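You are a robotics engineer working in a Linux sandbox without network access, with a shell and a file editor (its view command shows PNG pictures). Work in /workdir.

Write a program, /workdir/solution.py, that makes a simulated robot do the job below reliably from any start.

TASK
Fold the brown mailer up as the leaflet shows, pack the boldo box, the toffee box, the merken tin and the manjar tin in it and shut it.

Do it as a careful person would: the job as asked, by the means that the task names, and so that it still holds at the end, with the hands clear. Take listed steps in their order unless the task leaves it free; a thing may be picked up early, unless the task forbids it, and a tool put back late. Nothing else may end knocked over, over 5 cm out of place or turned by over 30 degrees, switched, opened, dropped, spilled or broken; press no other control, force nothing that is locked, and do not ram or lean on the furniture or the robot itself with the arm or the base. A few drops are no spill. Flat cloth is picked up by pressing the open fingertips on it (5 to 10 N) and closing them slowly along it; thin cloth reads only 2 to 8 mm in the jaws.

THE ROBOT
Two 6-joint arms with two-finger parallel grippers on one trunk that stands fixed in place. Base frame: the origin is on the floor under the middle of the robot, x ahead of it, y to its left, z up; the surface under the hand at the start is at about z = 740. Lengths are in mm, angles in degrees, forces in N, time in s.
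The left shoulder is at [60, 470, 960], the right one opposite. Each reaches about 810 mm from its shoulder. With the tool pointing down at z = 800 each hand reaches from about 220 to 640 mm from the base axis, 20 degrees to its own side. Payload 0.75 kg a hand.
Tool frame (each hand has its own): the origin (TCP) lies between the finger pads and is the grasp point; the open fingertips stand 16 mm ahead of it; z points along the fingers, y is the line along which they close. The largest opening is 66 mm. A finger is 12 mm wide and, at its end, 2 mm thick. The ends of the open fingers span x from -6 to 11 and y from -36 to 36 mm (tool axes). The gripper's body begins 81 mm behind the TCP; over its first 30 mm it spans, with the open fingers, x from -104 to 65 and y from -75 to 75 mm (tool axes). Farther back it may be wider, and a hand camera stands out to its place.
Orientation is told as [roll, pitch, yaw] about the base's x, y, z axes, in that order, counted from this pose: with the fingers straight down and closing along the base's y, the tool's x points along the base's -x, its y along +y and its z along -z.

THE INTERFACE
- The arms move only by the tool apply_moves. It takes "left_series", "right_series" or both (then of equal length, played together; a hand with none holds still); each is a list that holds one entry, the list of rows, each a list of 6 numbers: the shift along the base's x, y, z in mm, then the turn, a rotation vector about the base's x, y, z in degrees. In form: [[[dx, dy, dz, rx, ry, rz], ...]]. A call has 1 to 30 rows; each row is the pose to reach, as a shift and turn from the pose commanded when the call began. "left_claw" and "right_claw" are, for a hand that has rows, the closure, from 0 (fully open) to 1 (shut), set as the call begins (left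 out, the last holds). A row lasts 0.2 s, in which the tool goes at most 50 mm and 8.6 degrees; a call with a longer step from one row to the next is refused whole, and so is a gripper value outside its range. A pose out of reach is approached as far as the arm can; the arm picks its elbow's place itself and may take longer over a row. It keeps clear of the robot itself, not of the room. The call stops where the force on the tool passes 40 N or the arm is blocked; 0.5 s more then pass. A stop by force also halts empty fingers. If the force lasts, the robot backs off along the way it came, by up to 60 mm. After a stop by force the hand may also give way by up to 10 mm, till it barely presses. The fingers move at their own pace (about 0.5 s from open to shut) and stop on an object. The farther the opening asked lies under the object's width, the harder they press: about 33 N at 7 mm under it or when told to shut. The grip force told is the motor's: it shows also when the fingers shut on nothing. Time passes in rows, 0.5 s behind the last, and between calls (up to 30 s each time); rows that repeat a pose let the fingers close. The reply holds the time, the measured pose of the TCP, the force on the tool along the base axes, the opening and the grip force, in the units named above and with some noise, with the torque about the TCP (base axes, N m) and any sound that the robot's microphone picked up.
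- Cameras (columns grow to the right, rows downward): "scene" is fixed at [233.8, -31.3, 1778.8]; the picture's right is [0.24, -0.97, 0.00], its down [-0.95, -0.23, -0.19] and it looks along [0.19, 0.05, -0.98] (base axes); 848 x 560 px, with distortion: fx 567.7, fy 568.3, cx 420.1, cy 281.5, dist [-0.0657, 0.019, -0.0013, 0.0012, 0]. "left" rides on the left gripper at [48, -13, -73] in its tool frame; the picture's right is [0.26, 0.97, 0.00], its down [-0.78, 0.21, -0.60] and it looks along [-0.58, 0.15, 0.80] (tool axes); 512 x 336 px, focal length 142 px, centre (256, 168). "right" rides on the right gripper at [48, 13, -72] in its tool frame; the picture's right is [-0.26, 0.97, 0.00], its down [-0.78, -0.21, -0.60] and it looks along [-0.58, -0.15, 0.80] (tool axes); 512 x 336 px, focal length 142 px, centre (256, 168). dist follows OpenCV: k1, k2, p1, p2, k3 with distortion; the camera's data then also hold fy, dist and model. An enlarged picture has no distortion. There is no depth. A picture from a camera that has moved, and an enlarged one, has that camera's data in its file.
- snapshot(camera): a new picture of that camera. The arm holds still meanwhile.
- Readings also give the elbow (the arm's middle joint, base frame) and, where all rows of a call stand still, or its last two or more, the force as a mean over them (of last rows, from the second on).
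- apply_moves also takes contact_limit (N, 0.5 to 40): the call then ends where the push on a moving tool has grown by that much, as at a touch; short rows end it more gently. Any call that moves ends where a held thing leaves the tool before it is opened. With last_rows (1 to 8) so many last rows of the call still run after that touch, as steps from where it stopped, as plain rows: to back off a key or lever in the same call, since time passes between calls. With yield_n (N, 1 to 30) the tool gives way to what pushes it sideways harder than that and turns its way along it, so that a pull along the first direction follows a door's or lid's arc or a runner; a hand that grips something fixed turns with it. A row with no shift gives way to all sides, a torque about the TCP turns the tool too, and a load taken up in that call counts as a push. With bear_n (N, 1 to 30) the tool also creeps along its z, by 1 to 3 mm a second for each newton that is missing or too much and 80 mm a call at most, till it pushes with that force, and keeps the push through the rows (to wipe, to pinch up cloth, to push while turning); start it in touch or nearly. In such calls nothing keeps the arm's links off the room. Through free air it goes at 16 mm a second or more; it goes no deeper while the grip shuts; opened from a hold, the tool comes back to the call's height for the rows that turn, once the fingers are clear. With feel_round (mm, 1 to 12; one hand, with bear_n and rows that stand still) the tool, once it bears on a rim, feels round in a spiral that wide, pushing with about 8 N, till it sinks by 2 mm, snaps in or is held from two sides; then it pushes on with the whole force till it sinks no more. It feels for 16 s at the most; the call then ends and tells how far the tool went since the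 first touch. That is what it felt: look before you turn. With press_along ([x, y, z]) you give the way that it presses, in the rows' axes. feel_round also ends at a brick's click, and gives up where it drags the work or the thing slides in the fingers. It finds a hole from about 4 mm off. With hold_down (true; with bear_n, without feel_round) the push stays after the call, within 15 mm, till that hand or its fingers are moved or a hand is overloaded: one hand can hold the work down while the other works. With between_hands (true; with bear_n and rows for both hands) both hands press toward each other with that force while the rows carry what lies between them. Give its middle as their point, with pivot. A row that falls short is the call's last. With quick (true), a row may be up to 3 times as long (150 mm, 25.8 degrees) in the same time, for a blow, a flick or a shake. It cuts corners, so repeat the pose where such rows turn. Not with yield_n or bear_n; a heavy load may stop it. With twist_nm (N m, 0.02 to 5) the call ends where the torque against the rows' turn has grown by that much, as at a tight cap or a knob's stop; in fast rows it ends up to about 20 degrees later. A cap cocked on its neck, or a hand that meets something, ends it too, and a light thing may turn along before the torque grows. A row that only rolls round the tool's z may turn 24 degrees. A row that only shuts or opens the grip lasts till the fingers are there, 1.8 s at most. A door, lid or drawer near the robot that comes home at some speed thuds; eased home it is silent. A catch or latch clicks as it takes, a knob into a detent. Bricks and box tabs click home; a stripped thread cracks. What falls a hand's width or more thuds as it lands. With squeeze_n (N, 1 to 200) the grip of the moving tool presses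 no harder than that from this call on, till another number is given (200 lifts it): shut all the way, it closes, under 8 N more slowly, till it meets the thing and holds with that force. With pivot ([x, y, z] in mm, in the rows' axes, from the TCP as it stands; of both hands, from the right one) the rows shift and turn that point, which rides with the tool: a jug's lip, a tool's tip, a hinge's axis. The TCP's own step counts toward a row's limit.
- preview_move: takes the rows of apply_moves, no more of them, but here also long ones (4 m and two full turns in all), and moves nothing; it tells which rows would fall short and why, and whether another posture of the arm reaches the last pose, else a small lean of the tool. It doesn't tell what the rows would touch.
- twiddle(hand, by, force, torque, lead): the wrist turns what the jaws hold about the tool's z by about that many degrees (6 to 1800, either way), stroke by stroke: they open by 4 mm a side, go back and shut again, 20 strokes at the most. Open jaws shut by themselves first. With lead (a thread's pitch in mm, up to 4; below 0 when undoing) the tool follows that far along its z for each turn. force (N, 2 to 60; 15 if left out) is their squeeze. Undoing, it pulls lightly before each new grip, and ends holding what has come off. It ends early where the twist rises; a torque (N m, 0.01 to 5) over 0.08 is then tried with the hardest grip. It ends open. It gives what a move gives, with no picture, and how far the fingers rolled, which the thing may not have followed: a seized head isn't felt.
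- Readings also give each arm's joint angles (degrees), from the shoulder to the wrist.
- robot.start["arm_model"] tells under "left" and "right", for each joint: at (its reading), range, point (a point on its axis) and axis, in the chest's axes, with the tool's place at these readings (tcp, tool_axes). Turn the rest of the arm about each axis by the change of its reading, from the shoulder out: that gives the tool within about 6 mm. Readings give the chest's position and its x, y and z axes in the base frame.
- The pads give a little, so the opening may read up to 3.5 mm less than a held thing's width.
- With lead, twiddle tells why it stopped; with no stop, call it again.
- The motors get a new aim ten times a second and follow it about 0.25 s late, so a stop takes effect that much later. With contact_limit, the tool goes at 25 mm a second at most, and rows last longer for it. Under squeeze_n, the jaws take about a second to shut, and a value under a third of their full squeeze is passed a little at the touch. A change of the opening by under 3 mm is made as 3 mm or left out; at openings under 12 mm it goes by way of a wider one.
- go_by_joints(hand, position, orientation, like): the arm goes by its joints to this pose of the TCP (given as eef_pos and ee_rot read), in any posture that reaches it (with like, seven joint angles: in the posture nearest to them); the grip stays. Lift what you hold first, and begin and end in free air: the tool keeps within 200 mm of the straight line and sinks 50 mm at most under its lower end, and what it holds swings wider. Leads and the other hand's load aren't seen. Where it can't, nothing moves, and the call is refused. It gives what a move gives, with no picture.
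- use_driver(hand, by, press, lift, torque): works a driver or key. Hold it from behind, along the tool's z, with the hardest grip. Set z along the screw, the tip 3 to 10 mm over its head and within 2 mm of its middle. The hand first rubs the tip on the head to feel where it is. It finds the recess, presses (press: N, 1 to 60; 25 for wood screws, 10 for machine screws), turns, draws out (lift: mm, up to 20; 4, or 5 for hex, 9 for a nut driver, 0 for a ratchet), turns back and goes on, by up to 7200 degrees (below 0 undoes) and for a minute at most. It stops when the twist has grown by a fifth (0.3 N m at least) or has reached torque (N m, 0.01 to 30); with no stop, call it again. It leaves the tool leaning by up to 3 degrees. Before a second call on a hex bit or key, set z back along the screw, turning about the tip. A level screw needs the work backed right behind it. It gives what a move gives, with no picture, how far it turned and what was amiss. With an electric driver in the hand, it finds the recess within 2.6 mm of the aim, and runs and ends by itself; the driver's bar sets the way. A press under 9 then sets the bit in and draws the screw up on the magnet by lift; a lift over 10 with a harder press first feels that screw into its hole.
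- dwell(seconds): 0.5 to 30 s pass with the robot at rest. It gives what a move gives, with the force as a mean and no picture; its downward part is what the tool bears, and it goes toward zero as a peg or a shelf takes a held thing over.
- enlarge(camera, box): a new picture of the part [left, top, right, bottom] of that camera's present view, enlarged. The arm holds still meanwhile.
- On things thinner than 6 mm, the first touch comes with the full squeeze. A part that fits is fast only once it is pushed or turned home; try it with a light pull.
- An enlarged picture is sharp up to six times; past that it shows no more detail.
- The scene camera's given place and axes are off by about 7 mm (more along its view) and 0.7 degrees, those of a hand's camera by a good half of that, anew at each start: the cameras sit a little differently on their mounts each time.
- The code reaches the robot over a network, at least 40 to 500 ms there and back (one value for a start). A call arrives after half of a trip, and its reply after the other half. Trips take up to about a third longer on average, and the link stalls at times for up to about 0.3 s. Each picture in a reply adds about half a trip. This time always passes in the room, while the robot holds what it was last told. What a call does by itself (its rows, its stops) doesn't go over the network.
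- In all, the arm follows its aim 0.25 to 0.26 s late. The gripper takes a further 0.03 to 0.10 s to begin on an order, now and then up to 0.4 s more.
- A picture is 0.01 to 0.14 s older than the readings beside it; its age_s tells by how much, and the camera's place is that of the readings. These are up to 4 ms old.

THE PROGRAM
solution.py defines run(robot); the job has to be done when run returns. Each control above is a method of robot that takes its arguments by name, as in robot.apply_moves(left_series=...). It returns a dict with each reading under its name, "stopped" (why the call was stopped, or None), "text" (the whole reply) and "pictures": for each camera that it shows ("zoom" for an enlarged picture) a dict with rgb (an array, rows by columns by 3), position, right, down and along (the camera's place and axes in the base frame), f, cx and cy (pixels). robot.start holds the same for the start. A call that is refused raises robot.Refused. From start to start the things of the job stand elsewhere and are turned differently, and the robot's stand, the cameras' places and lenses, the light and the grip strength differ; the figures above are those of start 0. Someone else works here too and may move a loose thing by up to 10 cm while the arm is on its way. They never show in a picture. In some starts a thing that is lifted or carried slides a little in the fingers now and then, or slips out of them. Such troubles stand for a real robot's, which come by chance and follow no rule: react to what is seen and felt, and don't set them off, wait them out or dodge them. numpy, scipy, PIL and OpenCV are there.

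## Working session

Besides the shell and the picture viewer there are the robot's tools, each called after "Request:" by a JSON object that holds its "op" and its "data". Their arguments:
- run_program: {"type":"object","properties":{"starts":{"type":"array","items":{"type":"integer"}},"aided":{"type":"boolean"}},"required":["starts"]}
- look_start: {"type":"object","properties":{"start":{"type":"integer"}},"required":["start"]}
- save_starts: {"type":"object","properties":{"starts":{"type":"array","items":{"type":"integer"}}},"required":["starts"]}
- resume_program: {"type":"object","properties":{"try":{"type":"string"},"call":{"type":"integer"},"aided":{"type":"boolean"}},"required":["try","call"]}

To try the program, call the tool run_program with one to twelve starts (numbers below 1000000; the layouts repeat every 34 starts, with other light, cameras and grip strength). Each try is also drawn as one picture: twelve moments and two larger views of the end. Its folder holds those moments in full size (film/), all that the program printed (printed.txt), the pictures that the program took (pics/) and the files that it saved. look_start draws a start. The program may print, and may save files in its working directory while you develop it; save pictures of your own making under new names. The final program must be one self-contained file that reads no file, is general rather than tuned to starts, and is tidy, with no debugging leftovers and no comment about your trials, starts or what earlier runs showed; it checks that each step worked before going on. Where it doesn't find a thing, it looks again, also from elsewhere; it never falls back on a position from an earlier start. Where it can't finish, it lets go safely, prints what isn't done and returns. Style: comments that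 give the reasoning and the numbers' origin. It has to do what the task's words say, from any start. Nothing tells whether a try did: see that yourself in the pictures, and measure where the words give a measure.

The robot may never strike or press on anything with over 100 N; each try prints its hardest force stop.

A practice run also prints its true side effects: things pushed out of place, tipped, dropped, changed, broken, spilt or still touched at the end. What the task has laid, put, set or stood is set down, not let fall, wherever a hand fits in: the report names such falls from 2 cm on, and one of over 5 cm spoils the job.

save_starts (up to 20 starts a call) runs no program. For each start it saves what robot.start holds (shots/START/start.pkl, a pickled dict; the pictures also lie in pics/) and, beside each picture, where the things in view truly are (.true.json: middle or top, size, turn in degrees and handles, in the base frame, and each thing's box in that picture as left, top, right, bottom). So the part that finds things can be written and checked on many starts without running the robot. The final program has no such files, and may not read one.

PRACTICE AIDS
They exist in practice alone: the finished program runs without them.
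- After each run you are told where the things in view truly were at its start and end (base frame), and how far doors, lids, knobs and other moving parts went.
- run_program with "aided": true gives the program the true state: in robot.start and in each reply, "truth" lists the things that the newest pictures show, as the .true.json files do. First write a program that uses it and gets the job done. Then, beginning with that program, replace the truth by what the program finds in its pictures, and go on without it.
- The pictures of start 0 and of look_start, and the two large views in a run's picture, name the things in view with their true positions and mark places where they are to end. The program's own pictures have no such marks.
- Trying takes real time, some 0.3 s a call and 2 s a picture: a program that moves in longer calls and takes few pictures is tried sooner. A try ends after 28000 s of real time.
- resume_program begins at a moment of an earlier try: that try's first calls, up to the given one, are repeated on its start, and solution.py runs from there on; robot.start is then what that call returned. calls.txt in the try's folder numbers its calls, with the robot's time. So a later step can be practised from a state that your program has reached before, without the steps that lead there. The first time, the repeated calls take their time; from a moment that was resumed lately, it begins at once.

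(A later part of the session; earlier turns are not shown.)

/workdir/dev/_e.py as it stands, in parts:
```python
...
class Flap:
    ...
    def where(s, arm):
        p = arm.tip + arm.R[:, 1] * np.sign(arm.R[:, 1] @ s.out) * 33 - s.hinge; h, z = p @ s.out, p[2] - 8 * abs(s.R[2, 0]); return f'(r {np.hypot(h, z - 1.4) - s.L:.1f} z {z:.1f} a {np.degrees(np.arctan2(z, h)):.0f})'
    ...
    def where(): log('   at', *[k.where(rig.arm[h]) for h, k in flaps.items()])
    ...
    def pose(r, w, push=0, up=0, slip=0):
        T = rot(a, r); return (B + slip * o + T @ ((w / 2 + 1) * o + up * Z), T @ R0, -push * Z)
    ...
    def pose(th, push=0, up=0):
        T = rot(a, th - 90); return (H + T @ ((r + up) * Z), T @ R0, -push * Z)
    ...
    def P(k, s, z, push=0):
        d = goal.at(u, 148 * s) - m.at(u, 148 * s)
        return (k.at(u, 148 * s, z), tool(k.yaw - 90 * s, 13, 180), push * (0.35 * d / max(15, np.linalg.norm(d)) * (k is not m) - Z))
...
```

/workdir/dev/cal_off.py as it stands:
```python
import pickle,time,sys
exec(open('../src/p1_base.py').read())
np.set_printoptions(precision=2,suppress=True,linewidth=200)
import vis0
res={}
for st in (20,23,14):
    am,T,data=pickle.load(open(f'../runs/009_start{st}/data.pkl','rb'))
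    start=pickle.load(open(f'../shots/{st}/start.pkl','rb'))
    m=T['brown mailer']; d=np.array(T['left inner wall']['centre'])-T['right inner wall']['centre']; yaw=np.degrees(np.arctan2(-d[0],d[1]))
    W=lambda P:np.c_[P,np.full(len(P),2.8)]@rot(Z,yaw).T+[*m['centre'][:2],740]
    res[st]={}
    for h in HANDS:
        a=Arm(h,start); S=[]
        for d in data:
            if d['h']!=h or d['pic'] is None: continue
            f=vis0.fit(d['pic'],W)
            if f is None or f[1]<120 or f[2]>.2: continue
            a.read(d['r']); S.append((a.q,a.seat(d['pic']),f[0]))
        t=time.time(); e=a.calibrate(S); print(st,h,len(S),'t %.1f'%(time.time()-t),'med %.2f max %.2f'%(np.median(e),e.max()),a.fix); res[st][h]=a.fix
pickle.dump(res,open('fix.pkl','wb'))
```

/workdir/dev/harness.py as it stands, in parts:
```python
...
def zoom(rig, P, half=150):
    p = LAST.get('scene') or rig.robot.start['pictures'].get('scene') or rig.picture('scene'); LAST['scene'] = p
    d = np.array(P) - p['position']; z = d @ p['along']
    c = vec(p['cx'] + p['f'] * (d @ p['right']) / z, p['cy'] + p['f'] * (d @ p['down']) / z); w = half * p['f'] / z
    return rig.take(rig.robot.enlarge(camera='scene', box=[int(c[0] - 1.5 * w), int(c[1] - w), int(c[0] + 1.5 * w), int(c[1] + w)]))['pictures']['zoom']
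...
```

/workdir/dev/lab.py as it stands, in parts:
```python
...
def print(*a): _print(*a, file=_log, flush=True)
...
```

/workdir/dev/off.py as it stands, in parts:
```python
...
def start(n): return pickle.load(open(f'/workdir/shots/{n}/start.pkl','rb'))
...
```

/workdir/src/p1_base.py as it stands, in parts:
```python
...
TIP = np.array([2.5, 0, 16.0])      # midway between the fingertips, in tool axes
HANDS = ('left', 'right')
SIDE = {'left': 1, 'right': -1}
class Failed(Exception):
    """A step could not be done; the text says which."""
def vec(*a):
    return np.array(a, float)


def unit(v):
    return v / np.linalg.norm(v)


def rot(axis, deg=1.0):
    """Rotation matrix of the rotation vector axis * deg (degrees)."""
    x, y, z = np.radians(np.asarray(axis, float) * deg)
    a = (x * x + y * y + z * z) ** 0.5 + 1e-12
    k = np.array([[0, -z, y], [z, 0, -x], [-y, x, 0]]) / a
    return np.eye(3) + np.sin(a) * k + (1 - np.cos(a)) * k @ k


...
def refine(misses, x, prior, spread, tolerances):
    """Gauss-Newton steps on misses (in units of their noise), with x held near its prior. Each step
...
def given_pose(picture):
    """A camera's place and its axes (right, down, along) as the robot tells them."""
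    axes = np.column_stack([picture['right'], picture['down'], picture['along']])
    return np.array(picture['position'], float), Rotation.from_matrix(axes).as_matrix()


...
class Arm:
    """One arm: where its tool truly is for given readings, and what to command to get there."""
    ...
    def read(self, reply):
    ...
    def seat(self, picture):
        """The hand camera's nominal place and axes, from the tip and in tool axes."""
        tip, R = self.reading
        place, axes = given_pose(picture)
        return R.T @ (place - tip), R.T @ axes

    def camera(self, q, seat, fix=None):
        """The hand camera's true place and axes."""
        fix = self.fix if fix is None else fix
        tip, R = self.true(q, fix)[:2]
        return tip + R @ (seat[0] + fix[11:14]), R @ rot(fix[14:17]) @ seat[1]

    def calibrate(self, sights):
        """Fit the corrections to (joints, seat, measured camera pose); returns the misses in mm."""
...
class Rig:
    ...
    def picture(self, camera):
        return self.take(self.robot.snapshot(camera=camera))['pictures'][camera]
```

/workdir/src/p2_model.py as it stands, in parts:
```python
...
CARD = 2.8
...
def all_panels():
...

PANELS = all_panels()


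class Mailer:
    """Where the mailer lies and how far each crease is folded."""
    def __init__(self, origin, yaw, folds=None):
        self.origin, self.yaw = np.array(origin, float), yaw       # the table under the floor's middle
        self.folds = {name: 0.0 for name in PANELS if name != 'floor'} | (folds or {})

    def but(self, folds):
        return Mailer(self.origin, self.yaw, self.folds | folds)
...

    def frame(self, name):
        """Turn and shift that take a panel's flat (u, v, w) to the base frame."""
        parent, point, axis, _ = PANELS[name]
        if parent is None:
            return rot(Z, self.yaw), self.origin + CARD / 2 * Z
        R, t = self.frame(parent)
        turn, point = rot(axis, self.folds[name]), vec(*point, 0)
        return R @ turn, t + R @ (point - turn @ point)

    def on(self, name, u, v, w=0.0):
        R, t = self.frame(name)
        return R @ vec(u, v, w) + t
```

```bash
cd /workdir; for r in 054 057 071 072 076 078; do echo "#### $r"; grep -v "[a-z0-9]\. [lr] \|over \|above\|   at\|park\|unpin\|      T\|push \[" runs/${r}*/log.txt | sed 's/ e \[[^]]*\]//g; s/ F \[[^]]*\]//g; s/  */ /g; s/\[ /[/g; s/ \]/]/g' | grep "\] \(up\|out\|held\|clear\|right\|back\|seat\|open\|w0\|deep\)\|mark\|grip\|heard" | cut -c1-170; done
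```

```text
#### 054
[4] press l [25.8 131.3 2.6] w0 r [23.1 -130.2 3.7] w0 | [358. -11.] -6.0 0 
[5] drag l [10.3 135.9 3.1] w0 r [17.1 -126.7 3.9] w0 | [297. 26.] -3.0 0 
[6] more l [10.4 135.4 2.8] w0 r [17. -126.8 3.6] w0 | [293. 26.] -3.0 0 
[7] up l [12.8 136.7 90.5] w0 r [16.7 -125.7 93.1] w0 | [293. 26.] -3.0 0 
[9] pin r [68.4 -85. 5.5] w0 | [293. 26.] -3.0 0 
[16] clear l [82.2 125.5 77.2] w66 | [293. 26.] -3.0 0 Lbear=22
 grip 18.3 edge 3.000000000000018 54.499999999999986
 grip 18.3 rot err [-0. 0.8 0.9]
 grip 18.5 rot err [-0.8 0.9 0.8]
[26] pin r [14.7 -85.2 5.3] w0 | [289. 27.] -2.0 0 b=57 Lbear=14
[28] back l [82. 125.3 19.2] w51 | [289. 28.] -2.0 0 b=38 Lbear=15
[29] open l [83.5 123.2 23.] w58 | [290. 28.] -2.0 0 b=26 Lbear=20
[30] up1 l [74.4 120.6 31.1] w58 | [290. 28.] -2.0 0 b=26 Lbear=23
[31] up l [37.3 115.9 106.6] w58 | [290. 28.] -2.0 0 b=25 Lbear=23
--- mark r at call 31
[48] held l [36.4 132.6 24.4] w2 | [276. 29.] -4.0 1 b=137 Lbear=-2
[49] back l [56.8 137.8 39.9] w2 | [276. 28.] -9.0 4 b=81 Lbear=6
[50] open l [59.1 137.8 37.1] w36 | [277. 28.] -8.0 0 b=78 Lbear=7
[52] out l [60.2 227.6 128.] w36 | [277. 28.] -8.0 0 b=78 Lbear=7
--- mark back at call 52
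#### 057
 ![55] right hand out of reach, approached as far as the arm can: row 1 (row 1: the arm would meet the robot's body; short by 6.0 mm and 1.0 degrees)
[55] press l [-12.1 148.8 9.1] w0 r [-7.9 -148.4 12.9] w0 | [277. 29.] -9.0 0 b=87 Lbear=6
[56] drag l [-4.7 146.3 3.9] w0 r [-24.2 -131.4 9.1] w0 | [294. 17.] -10.0 0 b=82 Lbear=6
[57] drag l [-5.1 146. 3.3] w0 r [-1.7 -128.9 5.1] w0 | [331. 10.] -9.0 0 b=82 Lbear=6
[58] drag l [-3.8 146.5 3.5] w0 r [-1. -130.8 5.1] w0 | [367. 6.] -9.0 0 b=78 Lbear=6
[59] more l [-4.3 147.4 3.3] w0 r [1.3 -137. 5.] w0 | [370. 6.] -9.0 0 b=78 Lbear=6
[60] more l [-4.3 148.1 3.5] w0 r [3.5 -154.2 5.3] w0 | [379. 18.] -10.0 0 b=80 Lbear=6
[61] more l [-4.4 148.9 3.6] w0 r [0.6 -158.6 5.1] w0 | [381. 24.] -10.0 0 b=80 Lbear=6
[62] up l [-9.7 174.8 87.7] w0 r [-0.4 -185.8 90.7] w0 | [381. 24.] -10.0 0 b=73 Lbear=6
[64] pin r [-49.8 -60.8 5.4] w0 | [381. 24.] -10.0 0 b=73 Lbear=6
[71] clear l [-78.5 124. 77.9] w66 | [381. 25.] -10.0 0 b=73 Lfear=24 Lbear=6
 grip 19.4 edge 2.8228713569106545 54.311177709918525
 grip 19.1 rot err [0.1 -0.2 -0.2]
 grip 17.9 rot err [-0.9 -0.6 -0.5]
[81] pin r [-25.4 -69.4 5.2] w0 | [382. 24.] -11.0 0 f=52 b=73 Lfear=12 Lbear=6
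[83] back l [-78.5 120.9 19.1] w51 | [382. 24.] -11.0 0 f=36 b=73 Lfear=14 Lbear=6
[84] open l [-79.8 119.7 22.3] w58 | [383. 23.] -11.0 0 f=27 b=73 Lfear=20 Lbear=6
[85] up1 l [-73.8 125. 29.1] w58 | [383. 23.] -11.0 0 f=27 b=73 Lfear=22 Lbear=6
[86] up l [-42.9 151.2 102.5] w58 | [383. 23.] -11.0 0 f=27 b=73 Lfear=22 Lbear=6
--- mark r at call 86
[102] held l [-29.9 129.9 26.] w2 | [387. 20.] -10.0 0 f=137 b=73 Lbear=7
[103] back l [-55.7 130.2 38.] w2 | [389. 21.] -8.0 2 f=82 b=73 Lfear=3 Lbear=7
[104] open l [-58.4 132.6 35.5] w36 | [389. 20.] -8.0 0 f=81 b=73 Lfear=9 Lbear=7
[106] out l [-67.3 229.3 122.3] w36 | [389. 20.] -8.0 0 f=81 b=73 Lfear=9 Lbear=7
--- mark front at call 106
#### 071
[167] grip r [-65.2 -60.9 30.2] w2 | [393. 21.] -9.0 0 f=75 b=72 Lfear=77 Lbear=80 Ltop=86 Lin=4
[173] open r [-67.5 -61.4 28.7] w24 | [394. 1.] 0.0 0 f=75 b=72 Lfear=77 Lbear=80 Ltop=86 Lin=4
[175] up r [-89.7 -76.1 114.7] w24 | [394. 1.] 0.0 0 f=75 b=72 Lfear=77 Lbear=80 Ltop=86 Lin=4
[180] pin l [-10.1 11.4 4.] w0 | [394. 1.] 0.0 0 f=75 b=72 Lfear=77 Lbear=79 Ltop=86 Lin=4
[184] near r [90.4 -146.8 26.6] w0 (o [-2 0 12]) | [394. 1.] 0.0 0 f=75 b=72 Lfear=77 Lbear=79 Ltop=86 Lin=4
[185] ear45 r [46.2 -130.5 28.3] w0 (o [1 -2 13]) | [394. 1.] -1.0 0 f=75 b=84 Lfear=77 Lbear=79 Ltop=86 Lin=4 Rbear=35
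[186] ear90 r [17.4 -94. 22.7] w0 (o [1 -1 14]) | [393. 1.] -1.0 0 f=75 b=79 Lfear=77 Lbear=79 Ltop=86 Lin=4 Rbear=101
[187] ear145 r [25. -66.4 9.1] w0 (o [1 -1 14]) | [393. 1.] -1.0 0 f=75 b=73 Lfear=77 Lbear=79 Ltop=86 Lin=4 Rbear=136
[189] held r [26.5 -65. 8.4] w0 (o [-1 0 14]) | [393. 1.] -1.0 0 f=75 b=72 Lfear=77 Lbear=79 Ltop=86 Lin=4 Rbear=139
[190] back r [18.9 -110.8 7.5] w0 (o [0 0 13]) | [393. 1.] -1.0 0 f=75 b=69 Lfear=77 Lbear=79 Ltop=86 Lin=4 Rbear=83
[192] out r [21.7 -185.7 71.4] w0 (o [0 0 13]) | [393. 1.] -1.0 0 f=75 b=69 Lfear=77 Lbear=79 Ltop=86 Lin=4 Rbear=83
 ![197] right hand out of reach, approached as far as the arm can: row 4 (row 4: the arm would meet the robot's body; short by 12.0 mm and 0.0 degrees)
[197] near r [-84.7 -145.9 30.1] w0 (o [0 1 14]) | [393. 1.] -1.0 0 f=75 b=69 Lfear=77 Lbear=79 Ltop=86 Lin=4 Rbear=83
[198] ear45 r [-38.2 -120.9 25.1] w0 (o [0 0 14]) | [393. 1.] -1.0 0 f=86 b=69 Lfear=77 Lbear=79 Ltop=86 Lin=4 Rfear=48 Rbear=83
[199] ear90 r [-21.2 -94.6 25.7] w0 (o [-1 1 15]) | [393. 1.] -1.0 0 f=80 b=69 Lfear=77 Lbear=79 Ltop=86 Lin=4 Rfear=102 Rbear=83
[200] ear145 r [-27.9 -66. 18.9] w0 (o [0 1 14]) | [393. 1.] -1.0 0 f=78 b=69 Lfear=77 Lbear=79 Ltop=86 Lin=4 Rfear=145 Rbear=83
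[202] held r [-28.2 -64.5 18.4] w0 (o [0 0 15]) | [393. 1.] -1.0 0 f=78 b=69 Lfear=77 Lbear=79 Ltop=86 Lin=4 Rfear=147 Rbear=83
[203] back r [-25.7 -107.8 16.6] w0 (o [0 1 14]) | [393. 1.] -1.0 0 f=78 b=69 Lfear=77 Lbear=79 Ltop=86 Lin=4 Rfear=88 Rbear=83
[205] out r [-40.6 -179.2 82.4] w0 (o [0 0 14]) | [393. 1.] -1.0 0 f=78 b=69 Lfear=77 Lbear=79 Ltop=86 Lin=4 Rfear=88 Rbear=83
--- mark ears at call 207
[212] pin r [-10.9 -37.8 5.6] w0 | [393. 2.] -1.0 0 f=78 b=69 Lfear=77 Lbear=79 Ltop=86 Lin=4 Rfear=88 Rbear=83
[218] out30 l [-13.6 142.3 39.] w45 (o [-3 -3 17]) | [394. 2.] -1.0 0 f=78 b=69 Lfear=77 Lbear=79 Lout=19 Ltop=86 Lin=5 Rfear=88 Rbear=83
[219] out60 l [-13.2 133.2 55.1] w45 (o [-1 -5 18]) | [400. -3.] -5.0 0 f=78 b=69 Lfear=77 Lbear=79 Lout=38 Ltop=86 Lin=4 Rfear=88 Rbear=83
[226] out l [-20.3 95.9 52.5] w46 (o [-2 -3 19]) | [400. -3.] -5.0 0 f=76 b=70 Lfear=86 Lbear=85 Lout=80 Ltop=61 Lin=37 Rfear=88 Rbear=83
--- mark hook at call 235
[243] right r [2.8 -93.9 59.9] w59 (o [1 -2 7]) | [400. -2.] -5.0 0 f=80 b=75 Lfear=89 Lbear=89 Lout=89 Ltop=42 Lin=99 Rfear=85 Rbear=81
[245] right r [3.8 -95.2 58.5] w47 (o [2 -2 6]) | [400. -1.] -5.0 0 f=80 b=75 Lfear=89 Lbear=89 Lout=89 Ltop=44 Lin=98 Rfear=85 Rbear=80
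[247] right r [9.6 -94.4 58.1] w35 (o [1 -2 6]) | [398. 0.] -7.0 0 f=80 b=75 Lfear=89 Lbear=89 Lout=88 Ltop=48 Lin=96 Rfear=85 Rbear=81
[253] w0 l [-20.5 96.5 23.] w14 (o [-2 -2 19]) | [397. 2.] -6.0 0 f=80 b=81 Lfear=90 Lbear=90 Lout=90 Ltop=56 Lin=118 Rfear=85 Rbear=82
[255] w0 l [-20.6 96.7 22.8] w13 (o [-2 -2 18]) | [397. 2.] -6.0 0 f=81 b=82 Lfear=90 Lbear=90 Lout=90 Ltop=57 Lin=118 Rfear=85 Rbear=82
[257] open l [-23.6 95.4 22.7] w29 (o [-1 -1 18]) | [398. 2.] -6.0 0 f=82 b=84 Lfear=89 Lbear=89 Lout=89 Ltop=69 Lin=90 Rfear=85 Rbear=82
[259] up l [-26.3 90.2 102.7] w29 (o [-1 0 17]) | [398. 2.] -6.0 1 f=82 b=84 Lfear=80 Lbear=82 Lout=52 Ltop=53 Lin=60 Rfear=86 Rbear=83
--- mark in at call 259
#### 072
[212] pin r [-10.8 -37. 5.6] w0 | [393. 2.] -1.0 0 f=78 b=69 Lfear=77 Lbear=79 Ltop=86 Lin=4 Rfear=88 Rbear=83
[219] out45 l [-13.2 136.1 51.2] w45 (o [0 1 16]) | [394. 2.] -2.0 0 f=78 b=69 Lfear=77 Lbear=79 Lout=33 Ltop=95 Lin=4 Rfear=88 Rbear=83
[221] out l [-6.6 92.3 72.6] w44 (o [2 1 16]) | [395. 1.] -2.0 0 f=76 b=69 Lfear=87 Lbear=92 Lout=82 Ltop=75 Lin=3 Rfear=88 Rbear=83
[224] out l [-15.1 137.4 45.5] w44 (o [-1 -1 17]) | [395. 1.] -2.0 0 f=76 b=69 Lfear=77 Lbear=80 Lout=36 Ltop=98 Lin=4 Rfear=88 Rbear=83
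--- mark set at call 225
[233] right r [3.7 -91.5 61.1] w61 (o [0 0 2]) | [395. 1.] -2.0 0 f=76 b=73 Lfear=77 Lbear=80 Lout=37 Ltop=99 Lin=4 Rfear=88 Rbear=84
[235] right r [2.3 -91.7 58.3] w46 (o [0 0 4]) | [395. 1.] -2.0 0 f=76 b=81 Lfear=77 Lbear=80 Lout=37 Ltop=100 Lin=4 Rfear=88 Rbear=83
[237] right r [1.8 -92.8 53.9] w33 (o [0 0 3]) | [395. 1.] -2.0 0 f=76 b=87 Lfear=78 Lbear=81 Lout=37 Ltop=100 Lin=4 Rfear=86 Rbear=81
--- mark pressed at call 237
[244] out l [-14.5 86.9 54.9] w44 (o [2 -1 18]) | [395. 1.] -2.0 0 f=85 b=87 Lfear=89 Lbear=89 Lout=87 Ltop=87 Lin=4 Rfear=86 Rbear=81
[257] w0 l [-12.3 93.1 23.2] w20 (o [0 0 0]) | [395. -2.] -2.0 0 f=86 b=87 Lfear=89 Lbear=89 Lout=89 Ltop=96 Lin=65 Rfear=86 Rbear=82
[259] w0 l [-12.3 93.4 23.2] w20 (o [-1 1 0]) | [395. -2.] -2.0 0 f=86 b=87 Lfear=89 Lbear=89 Lout=89 Ltop=95 Lin=66 Rfear=86 Rbear=82
[261] open l [-10.4 86.7 31.] w36 (o [0 0 0]) | [397. -1.] -3.0 0 f=86 b=86 Lfear=89 Lbear=89 Lout=88 Ltop=95 Lin=40 Rfear=85 Rbear=80
[263] up l [-5.8 87.3 111.] w36 (o [1 0 0]) | [394. 1.] 0.0 0 f=86 b=80 Lfear=80 Lbear=80 Lout=51 Ltop=77 Lin=34 Rfear=79 Rbear=76
--- mark in at call 263
#### 076
 ![303] heard: click, click
[308] open l [-30.6 98. 16.] w23 | [395. -2.] -1.0 0 f=87 b=87 Lfear=90 Lbear=90 Lout=90 Ltop=80 Lin=99 Rfear=88 Rbear=83
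[310] up l [-28.9 98.2 84.3] w23 | [395. -2.] -1.0 0 f=87 b=87 Lfear=90 Lbear=90 Lout=90 Ltop=80 Lin=99 Rfear=88 Rbear=83
--- mark off at call 310
[314] up l [-77.8 347.8 209.1] w23 | [395. -2.] -1.0 0 f=87 b=87 Lfear=90 Lbear=90 Lout=90 Ltop=80 Lin=99 Rfear=88 Rbear=83
#### 078
[332] under r [-14.5 -237.4 7.4] w0 (o [1 -1 10]) | [399. 2.] -1.0 0 f=88 b=88 Lfear=90 Lbear=90 Lout=90 Ltop=82 Lin=99 Rfear=88 Rbear=83 Rtop=17 Rin=3
[334] arc45 r [-14.6 -209.9 22.9] w0 (o [0 0 11]) | [400. 2.] -1.0 0 f=88 b=88 Lfear=90 Lbear=90 Lout=90 Ltop=82 Lin=99 Rfear=88 Rbear=83 Rtop=29 Rin=9
[336] arc70 r [-14.6 -184.7 39.4] w0 (o [1 0 11]) | [400. 2.] -1.0 0 f=88 b=88 Lfear=90 Lbear=90 Lout=90 Ltop=82 Lin=99 Rfear=88 Rbear=83 Rout=9 Rtop=41 Rin=12
[338] arc110 r [-16.3 -158. 45.3] w0 (o [0 -1 10]) | [400. 2.] 0.0 0 f=88 b=87 Lfear=90 Lbear=90 Lout=90 Ltop=82 Lin=99 Rfear=88 Rbear=83 Rout=14 Rtop=73 Rin=14
[340] arc150 r [-14.2 -127.3 28.2] w0 (o [0 0 10]) | [400. 2.] -1.0 0 f=88 b=88 Lfear=90 Lbear=90 Lout=90 Ltop=82 Lin=99 Rfear=88 Rbear=87 Rout=4 Rtop=136 Rin=11
[343] back r [-18.6 -204.4 38.6] w0 (o [0 1 11]) | [400. 2.] -1.0 0 f=88 b=88 Lfear=90 Lbear=90 Lout=90 Ltop=82 Lin=99 Rfear=88 Rbear=83 Rtop=81 Rin=4
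--- mark pre at call 343
[349] out45 r [-12.4 -137.5 53.1] w45 (o [-1 0 12]) | [401. 3.] 0.0 0 f=88 b=88 Lfear=90 Lbear=90 Lout=90 Ltop=82 Lin=98 Rfear=88 Rbear=83 Rout=34 Rtop=92 Rin=5
[351] out r [-12.9 -93.2 73.5] w44 (o [0 2 11]) | [402. 4.] 1.0 0 f=88 b=87 Lfear=90 Lbear=90 Lout=90 Ltop=82 Lin=98 Rfear=89 Rbear=89 Rout=84 Rtop=82 Rin=4
[354] out r [-15.4 -140.3 45.6] w44 (o [0 1 11]) | [401. 3.] 0.0 0 f=88 b=87 Lfear=90 Lbear=90 Lout=90 Ltop=82 Lin=98 Rfear=88 Rbear=83 Rout=33 Rtop=97 Rin=5
--- mark set at call 354
[362] out r [-37.3 -87.3 56.6] w45 (o [0 1 10]) | [403. 4.] 0.0 0 f=88 b=88 Lfear=90 Lbear=90 Lout=90 Ltop=82 Lin=98 Rfear=90 Rbear=90 Rout=90 Rtop=83 Rin=5
[372] deep r [-37.2 -91.7 13.2] w35 (o [0 1 11]) | [403. 5.] 0.0 0 f=88 b=88 Lfear=90 Lbear=90 Lout=90 Ltop=82 Lin=98 Rfear=90 Rbear=90 Rout=90 Rtop=100 Rin=56
--- mark deep at call 372
[376] w0 r [-37. -100.9 15.6] w8 (o [0 1 11]) | [403. 4.] 0.0 0 f=88 b=88 Lfear=90 Lbear=90 Lout=90 Ltop=84 Lin=97 Rfear=90 Rbear=90 Rout=90 Rtop=73 Rin=108
[378] w0 r [-36.9 -100.8 16.1] w8 (o [0 1 10]) | [403. 4.] 0.0 0 f=88 b=88 Lfear=90 Lbear=90 Lout=90 Ltop=84 Lin=97 Rfear=90 Rbear=90 Rout=90 Rtop=73 Rin=108
--- mark shut at call 378
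 ![379] heard: click, click
[380] seat r [-37. -101.1 14.9] w9 (o [2 0 10]) | [403. 4.] 0.0 0 f=89 b=89 Lfear=90 Lbear=90 Lout=90 Ltop=84 Lin=97 Rfear=90 Rbear=90 Rout=90 Rtop=80 Rin=100
[382] open r [-36.3 -100.6 15.1] w24 (o [1 1 11]) | [403. 4.] 0.0 0 f=89 b=89 Lfear=90 Lbear=90 Lout=90 Ltop=84 Lin=97 Rfear=90 Rbear=90 Rout=90 Rtop=80 Rin=99
[384] up r [-57.1 -120.3 112.8] w24 (o [0 1 11]) | [403. 4.] 0.0 0 f=89 b=89 Lfear=90 Lbear=90 Lout=90 Ltop=84 Lin=97 Rfear=90 Rbear=90 Rout=90 Rtop=80 Rin=99
[391] up l [-69.6 377.9 207.3] w30 | [402. -1.] 0.0 0 f=89 b=89 Lfear=90 Lbear=90 Lout=90 Ltop=84 Lin=96 Rfear=90 Rbear=90 Rout=90 Rtop=80 Rin=99
--- mark in at call 391
```

```bash
cd /workdir; sed -n 1,60p dev/e5.py | cut -c1-220; python3 - <<'E'
import cv2,glob,pickle,numpy as np
print(cv2.imread('runs/088_start23/pics/660_zoom.png').shape, [cv2.imread(f).shape for f in glob.glob('runs/009_start23/pics/*zoom.png')])
am,T,data=pickle.load(open('runs/009_start23/data.pkl','rb'))
print({k:(v if k!='rgb' else v.shape) for k,v in data[0]['pic'].items()})
s=pickle.load(open('shots/3/start.pkl','rb')); print({k:(v if k!='rgb' else v.shape) for k,v in s['pictures']['scene'].items()})
ims=[]
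for st in (20,23,14):
    am,T,data=pickle.load(open(f'runs/009_start{st}/data.pkl','rb')); P=[d['pic']['rgb'][...,::-1] for d in data if d['pic'] is not None]
    ims.append(np.hstack([P[0],P[7],P[31]]))
cv2.imwrite('tmp/v.png',np.vstack(ims))
E
```

```text
LIMIT = 700
@guarded
def run(robot):
    rig = restore(robot); go = mover(rig); data = []
    P = {'left': vec(330, 340, 740), 'right': vec(420, -230, 740)}
    rig.move({h: [(P[h] + 30 * Z, DOWN)] for h in HANDS}, 200, claw={h: 1 for h in HANDS}, free=True)
    rig.move({h: [(P[h] + Z, None), (P[h], None, -10 * Z)] for h in HANDS}, 60)
    for f in [(0, 0, -14), (0, 0, -18), (0, 0, -22)] + [(k * d[0], k * d[1], -22) for d in ((1, 0), (0, 1)) for k in (4, 8, 12, 16, 8, 0, -4, -8, -12, -16, -8, 0)]:
        r = rig.move({h: [(None, None, vec(*f))] for h in HANDS}, hold=1)
        log(f, *[f"{h[0]} {a.tip - P[h]} F {a.force} T {np.array(LAST['r'][h + '_wrist_torque']) * 10} dq {(a.solve(a.chain, *a.command, a.q) - a.q) * 10}" for h, a in rig.arm.items()][1:])
        data.append({h: (a.solve(a.chain, *a.command, a.q) - a.q, a.force, a.chain(a.q)[2], a.tip) for h, a in rig.arm.items()})
        if r: break
    pickle.dump(data, open('data.pkl', 'wb'))
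(565, 848, 3) [(565, 848, 3)]
{'position': array([349.4,  36.3, 895.5]), 'right': array([0.5907, 0.8069, 0.0031]), 'down': array([ 0.6531, -0.4804,  0.5854]), 'along': array([ 0.4739, -0.3437, -0.8108]), 'f': 142.1, 'cx': 256.0, 'cy': 168.0, 'age_s': 0.045, 'rgb': (336, 512, 3)}
{'position': array([ 143.8,   10.3, 1775.1]), 'right': array([ 0.6331, -0.774 ,  0.    ]), 'down': array([-0.7606, -0.6222, -0.1852]), 'along': array([ 0.1434,  0.1173, -0.9827]), 'f': 519.6, 'cx': 420.1, 'cy': 281.5, 'fy': 520.1, 'dist': array([-0.0657,  0.019 , -0.0013,  0.0012,  0.    ]), 'model': 'radial', 'age_s': 0.075, 'rgb': (560, 848, 3)}
```

View /workdir/tmp/v.png

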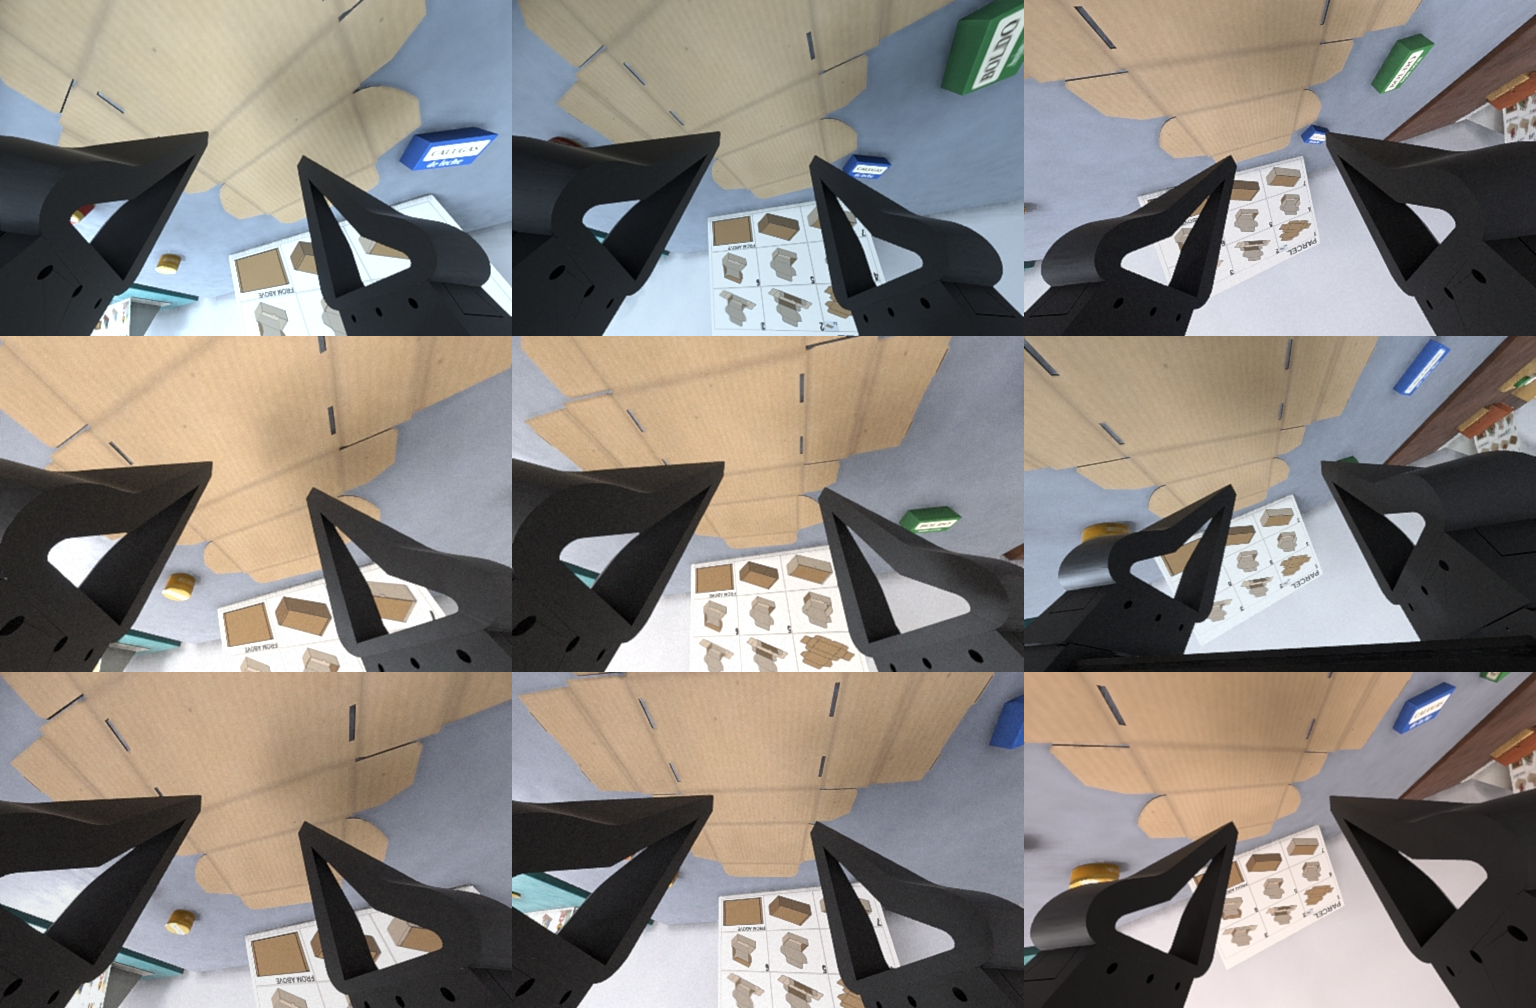

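```bash
cd /workdir; python3 - <<'E'
s=open('src/p2_model.py').read()
s=s.replace('''PANELS = all_panels()
''','''def rim(step=5):
    """Points along the panels' outlines: the panel's number, (u, v) and the outward direction."""
    points = []
    for number, (_, _, _, outline) in enumerate(PANELS.values()):
        for a, b in zip(outline, np.roll(outline, -1, 0)):
            count, (du, dv) = int(np.linalg.norm(b - a) / step), unit(b - a)
            points += [(number, *a + (b - a) * (k + 0.5) / count, dv, -du) for k in range(count)]
    points = np.array(points)
    return points[:, 0].astype(int), points[:, 1:3], points[:, 3:]


def panel_map():
    """The panels' numbers on a 1 mm grid of (u + 300, v + 300); -1 is no card."""
    grid = np.full((600, 600), -1, np.int16)
    for number, (_, _, _, outline) in enumerate(PANELS.values()):
        cv2.fillPoly(grid, [np.int32(16 * (outline[:, ::-1] + 300))], number, shift=4)
    return grid


PANELS = all_panels()
RIM_PANEL, RIM, RIM_OUT = rim()
PANEL_MAP = panel_map()
''')
s=s[:s.index('    def frame(self, name):')]+'''    def frame(self, name):
        """Turn and shift that take a panel's flat (u, v, w) to the base frame."""
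        if name not in self.frames:
            parent, point, axis, _ = PANELS[name]
            if parent is None:
                self.frames[name] = rot(Z, self.yaw), self.origin + CARD / 2 * Z
            else:
                R, t = self.frame(parent)
                turn, point = rot(axis, self.folds[name]), vec(*point, 0)
                self.frames[name] = R @ turn, t + R @ (point - turn @ point)
        return self.frames[name]

    def on(self, name, u, v, w=0.0):
        R, t = self.frame(name)
        return R @ vec(u, v, w) + t

    def outline(self, eye, inset=0.0):
        """The rim's points on the faces that are turned toward the eye."""
        R, t = (np.array(a)[RIM_PANEL] for a in zip(*map(self.frame, PANELS)))
        face = np.sign(((eye - t) * R[:, :, 2]).sum(1))
        return np.einsum('nij,nj->ni', R, np.c_[RIM - inset * RIM_OUT, face * CARD / 2]) + t

    def first_hit(self, eye, points):
        """How far in front of each point the card is first met from the eye (below 0: behind it),
        and the normal of the panel that is met."""
        length = np.linalg.norm(points - eye, axis=1)
        ahead, normals = np.full(len(points), -1e3), np.zeros_like(points)
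        for number, name in enumerate(PANELS):
            R, t = self.frame(name)
            start, rays = (eye - t) @ R, (points - eye) @ R
            share = (np.copysign(CARD / 2, start[2]) - start[2]) / (rays[:, 2] + 1e-9)
            cell = np.clip(start[:2] + share[:, None] * rays[:, :2] + 300.5, 0, 599).astype(int)
            hit = (PANEL_MAP[cell[:, 0], cell[:, 1]] == number) & (share > 0) & ((1 - share) * length > ahead)
            ahead[hit], normals[hit] = ((1 - share) * length)[hit], R[:, 2] * np.sign(start[2])
        return ahead, normals

    def edges(self, eye):
        """Rim points as the eye sees them, points 1 mm inside them, and which of them show as an
        edge: those that are not hidden, and beyond which no card goes on in about the same plane."""
        points, inside = self.outline(eye), self.outline(eye, 1.0)
        ahead, normals = self.first_hit(eye, points + 2 * (inside - points))
        beyond, others = self.first_hit(eye, points - 4.5 * (inside - points))
        flush = (np.abs(beyond) < 8) & ((normals * others).sum(1) > 0.85)
        slant = (normals * (eye - points)).sum(1) / np.linalg.norm(eye - points, axis=1)
        return points, inside, (np.abs(ahead) < 1) & (beyond < 12) & ~flush & (slant > 0.12)
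'''
s=s.replace("| (folds or {})\n","| (folds or {})\n        self.frames = {}\n")
open('src/p2_model.py','w').write(s)
E
cat > src/p3_vision.py <<'E'

# ---------------------------------------------------------------- pictures

def redness(rgb):
    """Card is about 0.15 on this scale; the table and the robot are near or under 0."""
    return (rgb[..., 0] - rgb[..., 2]) / (rgb.sum(-1) + 20)


def nudged(pose, x):
    """A camera pose shifted by x[:3] and turned by x[3:] about a point 80 mm ahead of it."""
    place, axes = pose
    pivot, turn = place + 80 * axes[:, 2], rot(x[3:])
    return pivot + turn @ (place - pivot) + x[:3], turn @ axes


class View:
    """A picture, and where its camera was."""

    def __init__(self, picture, pose=None):
        self.rgb = cv2.GaussianBlur(np.float32(picture['rgb']), (0, 0), 0.6)
        self.pose = pose or given_pose(picture)
        self.focal = vec(picture['f'], picture.get('fy', picture['f']))
        self.centre = vec(picture['cx'], picture['cy']) - 0.5
        self.dist = picture.get('dist')

    def pixels(self, points, pose=None):
        place, axes = pose or self.pose
        d = (points - place) @ axes
        p = d[..., :2] / np.maximum(d[..., 2:], 1)
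        if self.dist is not None:
            k1, k2, p1, p2, _ = self.dist
            r2 = (p * p).sum(-1, keepdims=True)
            p = p * (1 + k1 * r2 + k2 * r2 * r2 + 2 * p @ vec(p2, p1)[:, None]) + r2 * vec(p2, p1)
        return self.centre + self.focal * p

    def inside(self, pixels, margin=2):
        return ((pixels > margin) & (pixels < vec(*self.rgb.shape[1::-1]) - 1 - margin)).all(-1)

    def sample(self, image, pixels):
        """The image's values at the pixels (rows by columns by 2); 0 outside it."""
        return cv2.remap(image, np.float32(np.clip(pixels, -9, 9999)), None, cv2.INTER_LINEAR)

    def from_above(self, height, step):
        """The level plane at that height over the table, as a picture of x from 100 to 800 mm
        and y from -620 to 620 mm, with its points."""
        x, y = np.meshgrid(np.arange(100, 800, step), np.arange(-620, 620, step), indexing='ij')
        points = np.stack([x, y, np.full(x.shape, TABLE + height)], -1)
        return self.sample(self.rgb, self.pixels(points)), points

    def learn_card(self, mailer):
        """Take the card's colour from where it is expected, and mask the robot, which is dark and grey."""
        pixels = self.pixels(mailer.outline(self.pose[0], 12))
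        colours = self.sample(self.rgb, pixels[None])[0]
        colours = colours[self.inside(pixels) & (colours.sum(1) > 150)]
        colours = colours[redness(colours) >= np.median(redness(colours))] if len(colours) else vec(180, 150, 110)[None]
        self.card = np.median(colours, 0)
        dark = (self.rgb.sum(2) < 0.5 * self.card.sum()) & (redness(self.rgb) < 0.45 * redness(self.card))
        self.free = np.float32(1 - cv2.dilate(cv2.morphologyEx(np.uint8(dark), cv2.MORPH_OPEN, np.ones((5, 5))), np.ones((5, 5))))

    def steps(self, points, inside, reach, pose=None):
        """Look across the edges through the points, reach pixels either way. Returns the points' pixels,
        the outward normals, the offsets tried and how clearly card ends at each (0 to 1; nan if unseen)."""
        pixels = self.pixels(points, pose)
        normals = self.normals(points, inside, pixels, pose)
        spacing = max(0.5, reach / 10)
        offsets = spacing * np.arange(-round(reach / spacing) - 3, round(reach / spacing) + 4)
        line = pixels[:, None] + offsets[:, None] * normals[:, None]
        along = 2 * spacing * normals[:, None, ::-1] * (1, -1)
        colours = sum(self.sample(self.rgb, line + k * along) for k in (-1, 0, 1)) / 3
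        colours = colours[:, :-1] + colours[:, 1:]
        near, far = colours[:, :-5] + colours[:, 2:-3], colours[:, 3:-2] + colours[:, 5:]
        change = (near - far) / (near + far).sum(2, keepdims=True).clip(400)
        contrast = np.hypot(2 * change.sum(2), 8 * (change[..., 0] - change[..., 2]))
        is_card = np.clip(2.5 * redness(colours[:, :-5]) / redness(self.card) - 0.6, 0, 1)
        seen = self.sample(self.free, line[:, 3:-3]) > 0.9
        return pixels, normals, offsets[3:-3], np.where(seen, is_card * contrast / (contrast + 0.25), np.nan)

    def normals(self, points, inside, pixels, pose):
        tangents = self.pixels(points + self.tangents, pose) - pixels
        normals = tangents[:, ::-1] * (1, -1) / (np.linalg.norm(tangents, axis=1, keepdims=True) + 1e-9)
        return normals * np.sign((normals * (pixels - self.pixels(inside, pose))).sum(1, keepdims=True) + 1e-12)
E
echo
```

```text
(no output)
```

```bash
cd /workdir; python3 - <<'E'
s=open('src/p2_model.py').read()
s=s[:s.index('    def outline(self, eye')]+'''    def outline(self, eye):
        """For each rim point, on the face that is turned to the eye: itself, and the points 1 mm
        inward and 1 mm along the rim."""
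        R, t = (np.array(a)[RIM_PANEL] for a in zip(*map(self.frame, PANELS)))
        face = np.sign(((eye - t) * R[:, :, 2]).sum(1))
        return RIM @ R[:, :, :2].transpose(0, 2, 1) + (t + CARD / 2 * face[:, None] * R[:, :, 2])[:, None]

'''+s[s.index('    def first_hit'):s.index('    def edges')]+'''    def shows(self, eye):
        """Which rim points show as an edge: those that are not hidden or seen edge-on, and beyond
        which no card goes on in about the same plane."""
        points, inward, _ = self.outline(eye).transpose(1, 0, 2)
        ahead, normals = self.first_hit(eye, points + 2 * (inward - points))
        beyond, others = self.first_hit(eye, points - 4.5 * (inward - points))
        flush = (np.abs(beyond) < 8) & ((normals * others).sum(1) > 0.85)
        slant = (normals * (eye - points)).sum(1) / np.linalg.norm(eye - points, axis=1)
        return (np.abs(ahead) < 1) & (beyond < 12) & ~flush & (slant > 0.12)
'''
s=s[:s.index('def rim(')]+'''def rim(step=5):
    """Points along the panels' outlines: their panels' numbers, and for each its (u, v) with those
    1 mm inward and 1 mm along."""
    numbers, points = [], []
    for number, (_, _, _, outline) in enumerate(PANELS.values()):
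        for a, b in zip(outline, np.roll(outline, -1, 0)):
            count, (du, dv) = int(np.linalg.norm(b - a) / step), unit(b - a)
            numbers += [number] * count
            points += [a + (b - a) * (k + 0.5) / count + [(0, 0), (-dv, du), (du, dv)] for k in range(count)]
    return np.array(numbers), np.array(points)


'''+s[s.index('def panel_map'):].replace('RIM_PANEL, RIM, RIM_OUT = rim()','RIM_PANEL, RIM = rim()')
open('src/p2_model.py','w').write(s)
s=open('src/p1_base.py').read()
if 'TABLE' not in s: s=s.replace("HANDS = (","TABLE = 740.0\nHANDS = (",1)
open('src/p1_base.py','w').write(s)
s=open('src/p3_vision.py').read()
s=s[:s.index('    def learn_card')]+'''    def learn_card(self, mailer):
        """Take the card's colour from where it is expected, and mask the robot, which is dark and grey."""
        points, inward, _ = mailer.outline(self.pose[0]).transpose(1, 0, 2)
        colours = self.sample(self.rgb, self.pixels(points + 12 * (inward - points))[None])[0]
        colours = colours[colours.sum(1) > 150]
        if len(colours) < 20:
            raise Failed('the mailer is out of view')
        self.card = np.median(colours[redness(colours) >= np.median(redness(colours))], 0)
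        dark = (self.rgb.sum(2) < 0.5 * self.card.sum()) & (redness(self.rgb) < 0.45 * redness(self.card))
        dark = cv2.morphologyEx(np.uint8(dark), cv2.MORPH_OPEN, np.ones((7, 7)))      # slits are thinner
        self.free = np.float32(1 - cv2.dilate(dark, np.ones((7, 7))))

    def across(self, edges, reach, pose=None):
        """Look across edges (as Mailer.outline gives them), reach mm either way. Returns their pixels
        and outward normals, the offsets tried, and how clearly card ends at each (0 to 1; nan if unseen)."""
        pixels, inward, along = self.pixels(edges, pose).transpose(1, 0, 2)
        along = (along - pixels) / (np.linalg.norm(along - pixels, axis=1, keepdims=True) + 1e-9)
        normals = along[:, ::-1] * (1, -1)
        normals *= np.sign((normals * (pixels - inward)).sum(1, keepdims=True))
        reach = max(2.5, reach * self.focal[0] / np.median(np.linalg.norm(edges[:, 0] - self.pose[0], axis=1)))
        spacing = max(0.5, reach / 10)
        offsets = spacing * np.arange(-round(reach / spacing) - 3, round(reach / spacing) + 4)
        line = pixels[:, None] + offsets[:, None] * normals[:, None]
        colours = sum(self.sample(self.rgb, line + k * spacing * along[:, None]) for k in (-2, 0, 2)) / 3
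        near, far = colours[:, 1:-5] + colours[:, 2:-4], colours[:, 4:-2] + colours[:, 5:-1]
        change = (near - far) / (near + far).sum(2, keepdims=True).clip(400)
        contrast = np.hypot(2 * change.sum(2), 8 * (change[..., 0] - change[..., 2]))
        is_card = np.clip(2.5 * redness(colours[:, :-6]) / max(0.05, redness(self.card)) - 0.6, 0, 1)
        seen = self.sample(self.free, line[:, 3:-3]) > 0.9
        return pixels, normals, offsets[3:-3], np.where(seen, is_card * contrast / (contrast + 0.25), np.nan)

    def match(self, thing, reach, pose):
        """The thing's rim points whose edge is found, the pixels where, and the edges' normals."""
        edges = thing.outline(pose[0])
        chosen = np.flatnonzero(thing.shows(pose[0]) & self.inside(self.pixels(edges[:, 0], pose)))
        if not len(chosen):
            return chosen, np.zeros((0, 2)), np.zeros((0, 2))
        pixels, normals, offsets, clear = self.across(edges[chosen], reach, pose)
        clear, rows = np.nan_to_num(clear), np.arange(len(chosen))
        best = np.argmax(clear * (1 - 0.4 * (offsets / offsets[-1]) ** 2), 1).clip(1, len(offsets) - 2)
        before, peak, after = (clear[rows, best + k] for k in (-1, 0, 1))
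        offset = offsets[best] + (offsets[1] - offsets[0]) * (after - before) / (2 * (2 * peak - before - after) + 1e-6)
        found = (peak > 0.2) & (peak >= np.maximum(before, after)) & (np.minimum(before, after) > 0)
        return chosen[found], (pixels + offset[:, None] * normals)[found], normals[found]


def fit(views, model, x, prior, spread, reaches):
    """Fit x so that the edges of model(x), a thing and the views' camera poses, lie on those in the
    views, looking less far from round to round. Returns x, its spread and the count of edges met."""
    for reach in reaches:
        thing, poses = model(x)
        matches = [view.match(thing, reach, pose) for view, pose in zip(views, poses)]

        def misses(x):
            thing, poses = model(x)
            return np.concatenate([((view.pixels(thing.outline(pose[0])[chosen, 0], pose) - pixels) * normals).sum(1)
                                   for view, pose, (chosen, pixels, normals) in zip(views, poses, matches)])

        x, left = refine(misses, x, prior, spread, (max(0.7, 0.3 * reach),) * 2)
    return x, left, int((np.abs(misses(x)) < 1).sum())


def place_camera(view, blank, spread, reaches):
    """The view's camera pose from the flat blank's outline, its spread and the count of edges met."""
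    view.learn_card(blank)
    x, left, count = fit([view], lambda x: (blank, [nudged(view.pose, x)]), np.zeros(6), np.zeros(6), spread, reaches)
    return nudged(view.pose, x), left, count
'''
open('src/p3_vision.py','w').write(s)
E
cat > dev/t1.py <<'E'
exec(open('off.py').read())
import time, vis0
np.set_printoptions(precision=2)
def draw(view,thing,pose,reach=2,k=1):
    im=cv2.resize(np.uint8(view.rgb[...,::-1]),None,fx=k,fy=k); E=thing.outline(pose[0]); sh=thing.shows(pose[0]); ch,px,_=view.match(thing,reach,pose)
    for q in view.pixels(E[sh,0],pose): cv2.circle(im,tuple(np.int32(np.clip((q+.5)*k,-9,5000))),1,(0,0,255),-1)
    for q in px: cv2.circle(im,tuple(np.int32(np.clip((q+.5)*k,-9,5000))),1,(0,255,0),-1)
    return im
if __name__=='__main__':
  ims=[]
  for st in (20,23,14):
    am,T,data=pickle.load(open(f'../runs/009_start{st}/data.pkl','rb'))
    m=T['brown mailer']; d=np.array(T['left inner wall']['centre'])-T['right inner wall']['centre']; yaw=np.degrees(np.arctan2(-d[0],d[1]))
    B=Mailer([*m['centre'][:2],740],yaw)
    for h in HANDS:
        a=Arm(h,start(st)); S=[]; t=time.time(); N=[]
        for d in data:
            if d['h']!=h or d['pic'] is None: continue
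            a.read(d['r']); seat=a.seat(d['pic']); v=View(d['pic'],a.camera(a.q,seat))
            try: pose,left,n=place_camera(v,B,vec(10,10,10,4,4,4),(25,18,12,6,3,2))
            except Failed: continue
            N.append(n)
            if st==20 and h=='left' and len(ims)<6: ims.append(draw(v,B,pose,k=1.25))
            if n>70: S.append((a.q,seat,pose))
        t=time.time()-t; e=a.calibrate(S); print(st,h,len(S),'t %.1f'%t,'med %.2f max %.2f'%(np.median(e),e.max()),np.array(N)); print(np.round(e,1))
  cv2.imwrite('../tmp/v.png',np.vstack([np.hstack(ims[:3]),np.hstack(ims[3:])]))
E
cd dev; timeout 300 python3 t1.py; timeout 200 python3 - <<'E' | cut -c1-50
s=open('cal_off.py').read().replace("pickle.dump(res,open('fix.pkl','wb'))","")
exec(s)
E
```

```text
20 left 21 t 1.6 med 0.99 max 2.06 [115 213  74 152 193 145 115 142  61 173 222  63 161 120  23 134 177 220 139 118 200 214 229 149]
[1.  1.6 1.7 1.  1.  1.2 0.7 0.7 0.7 0.6 0.6 1.2 0.8 1.7 0.7 1.3 2.1 0.8 0.8 1.  1.6]
20 right 23 t 1.6 med 0.65 max 2.12 [132 169  68 131 148 156 112 137 145 133 127 156 140 170 107 165  94 147 136 158 171 135 153 192]
[0.9 2.1 0.3 0.7 0.4 0.4 1.8 0.8 0.5 1.1 1.1 0.9 0.7 0.7 0.4 0.8 0.6 0.7 0.6 0.6 0.5 0.4 0.9]
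23 left 21 t 1.6 med 1.13 max 19.73 [104 205  51 149 169 163 122 101  98 175 205 103 145 100  43  83 171 211  71 133  60 196 234 147]
[ 0.9  1.4  1.3  1.4  1.   1.1  0.8  2.8  1.2  1.3  0.7  1.   1.9  2.   1.1  0.8 19.7  0.5  1.1  1.   1.7]
23 right 15 t 1.4 med 0.95 max 28.93 [ 55  23  83 145  20  33  66 123 129 120 122 160 106  60 117  27  73  29 138 129 127 128  65 198]
[ 2.4  0.6  1.6  0.6  0.3  1.   0.9  0.6  2.  28.9  0.5  0.9  3.   1.2  0.8]
14 left 17 t 1.5 med 0.94 max 48.77 [120  29  55  99  93 160 112  84 119  79  68  82 101 106 104  93 127 169  51 118  65  60  55  88]
[ 0.4  4.8  1.4  0.5  1.3  0.6  0.6 48.8  5.8  0.8  2.8  0.6  0.7  5.6  0.9  0.5  3.7]
14 right 24 t 1.5 med 0.78 max 17.79 [126  77  77 158 114 185 127 135 153 152 123 174 123 153 133 190 134 125 150 169  83 144 180 198]
[ 0.6 17.8  0.5  0.8  3.7  0.8  0.4  0.5  0.5  0.6  1.3  1.3  1.   0.9  0.7  1.   0.6  1.4  0.5  0.6  3.9  0.9  0.7  0.9]
20 left 22 t 1.0 med 0.80 max 2.53 [ 0.41  0.6  -0
20 right 23 t 1.5 med 0.56 max 1.64 [ 0.5   0.   -
23 left 21 t 1.0 med 0.94 max 3.46 [ 0.17  0.71 -0
23 right 24 t 1.0 med 0.91 max 2.54 [ -0.4    0.95
14 left 21 t 0.9 med 1.07 max 2.49 [-0.74  0.69 -1
14 right 23 t 1.0 med 0.68 max 2.00 [-0.44  0.36 -
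```

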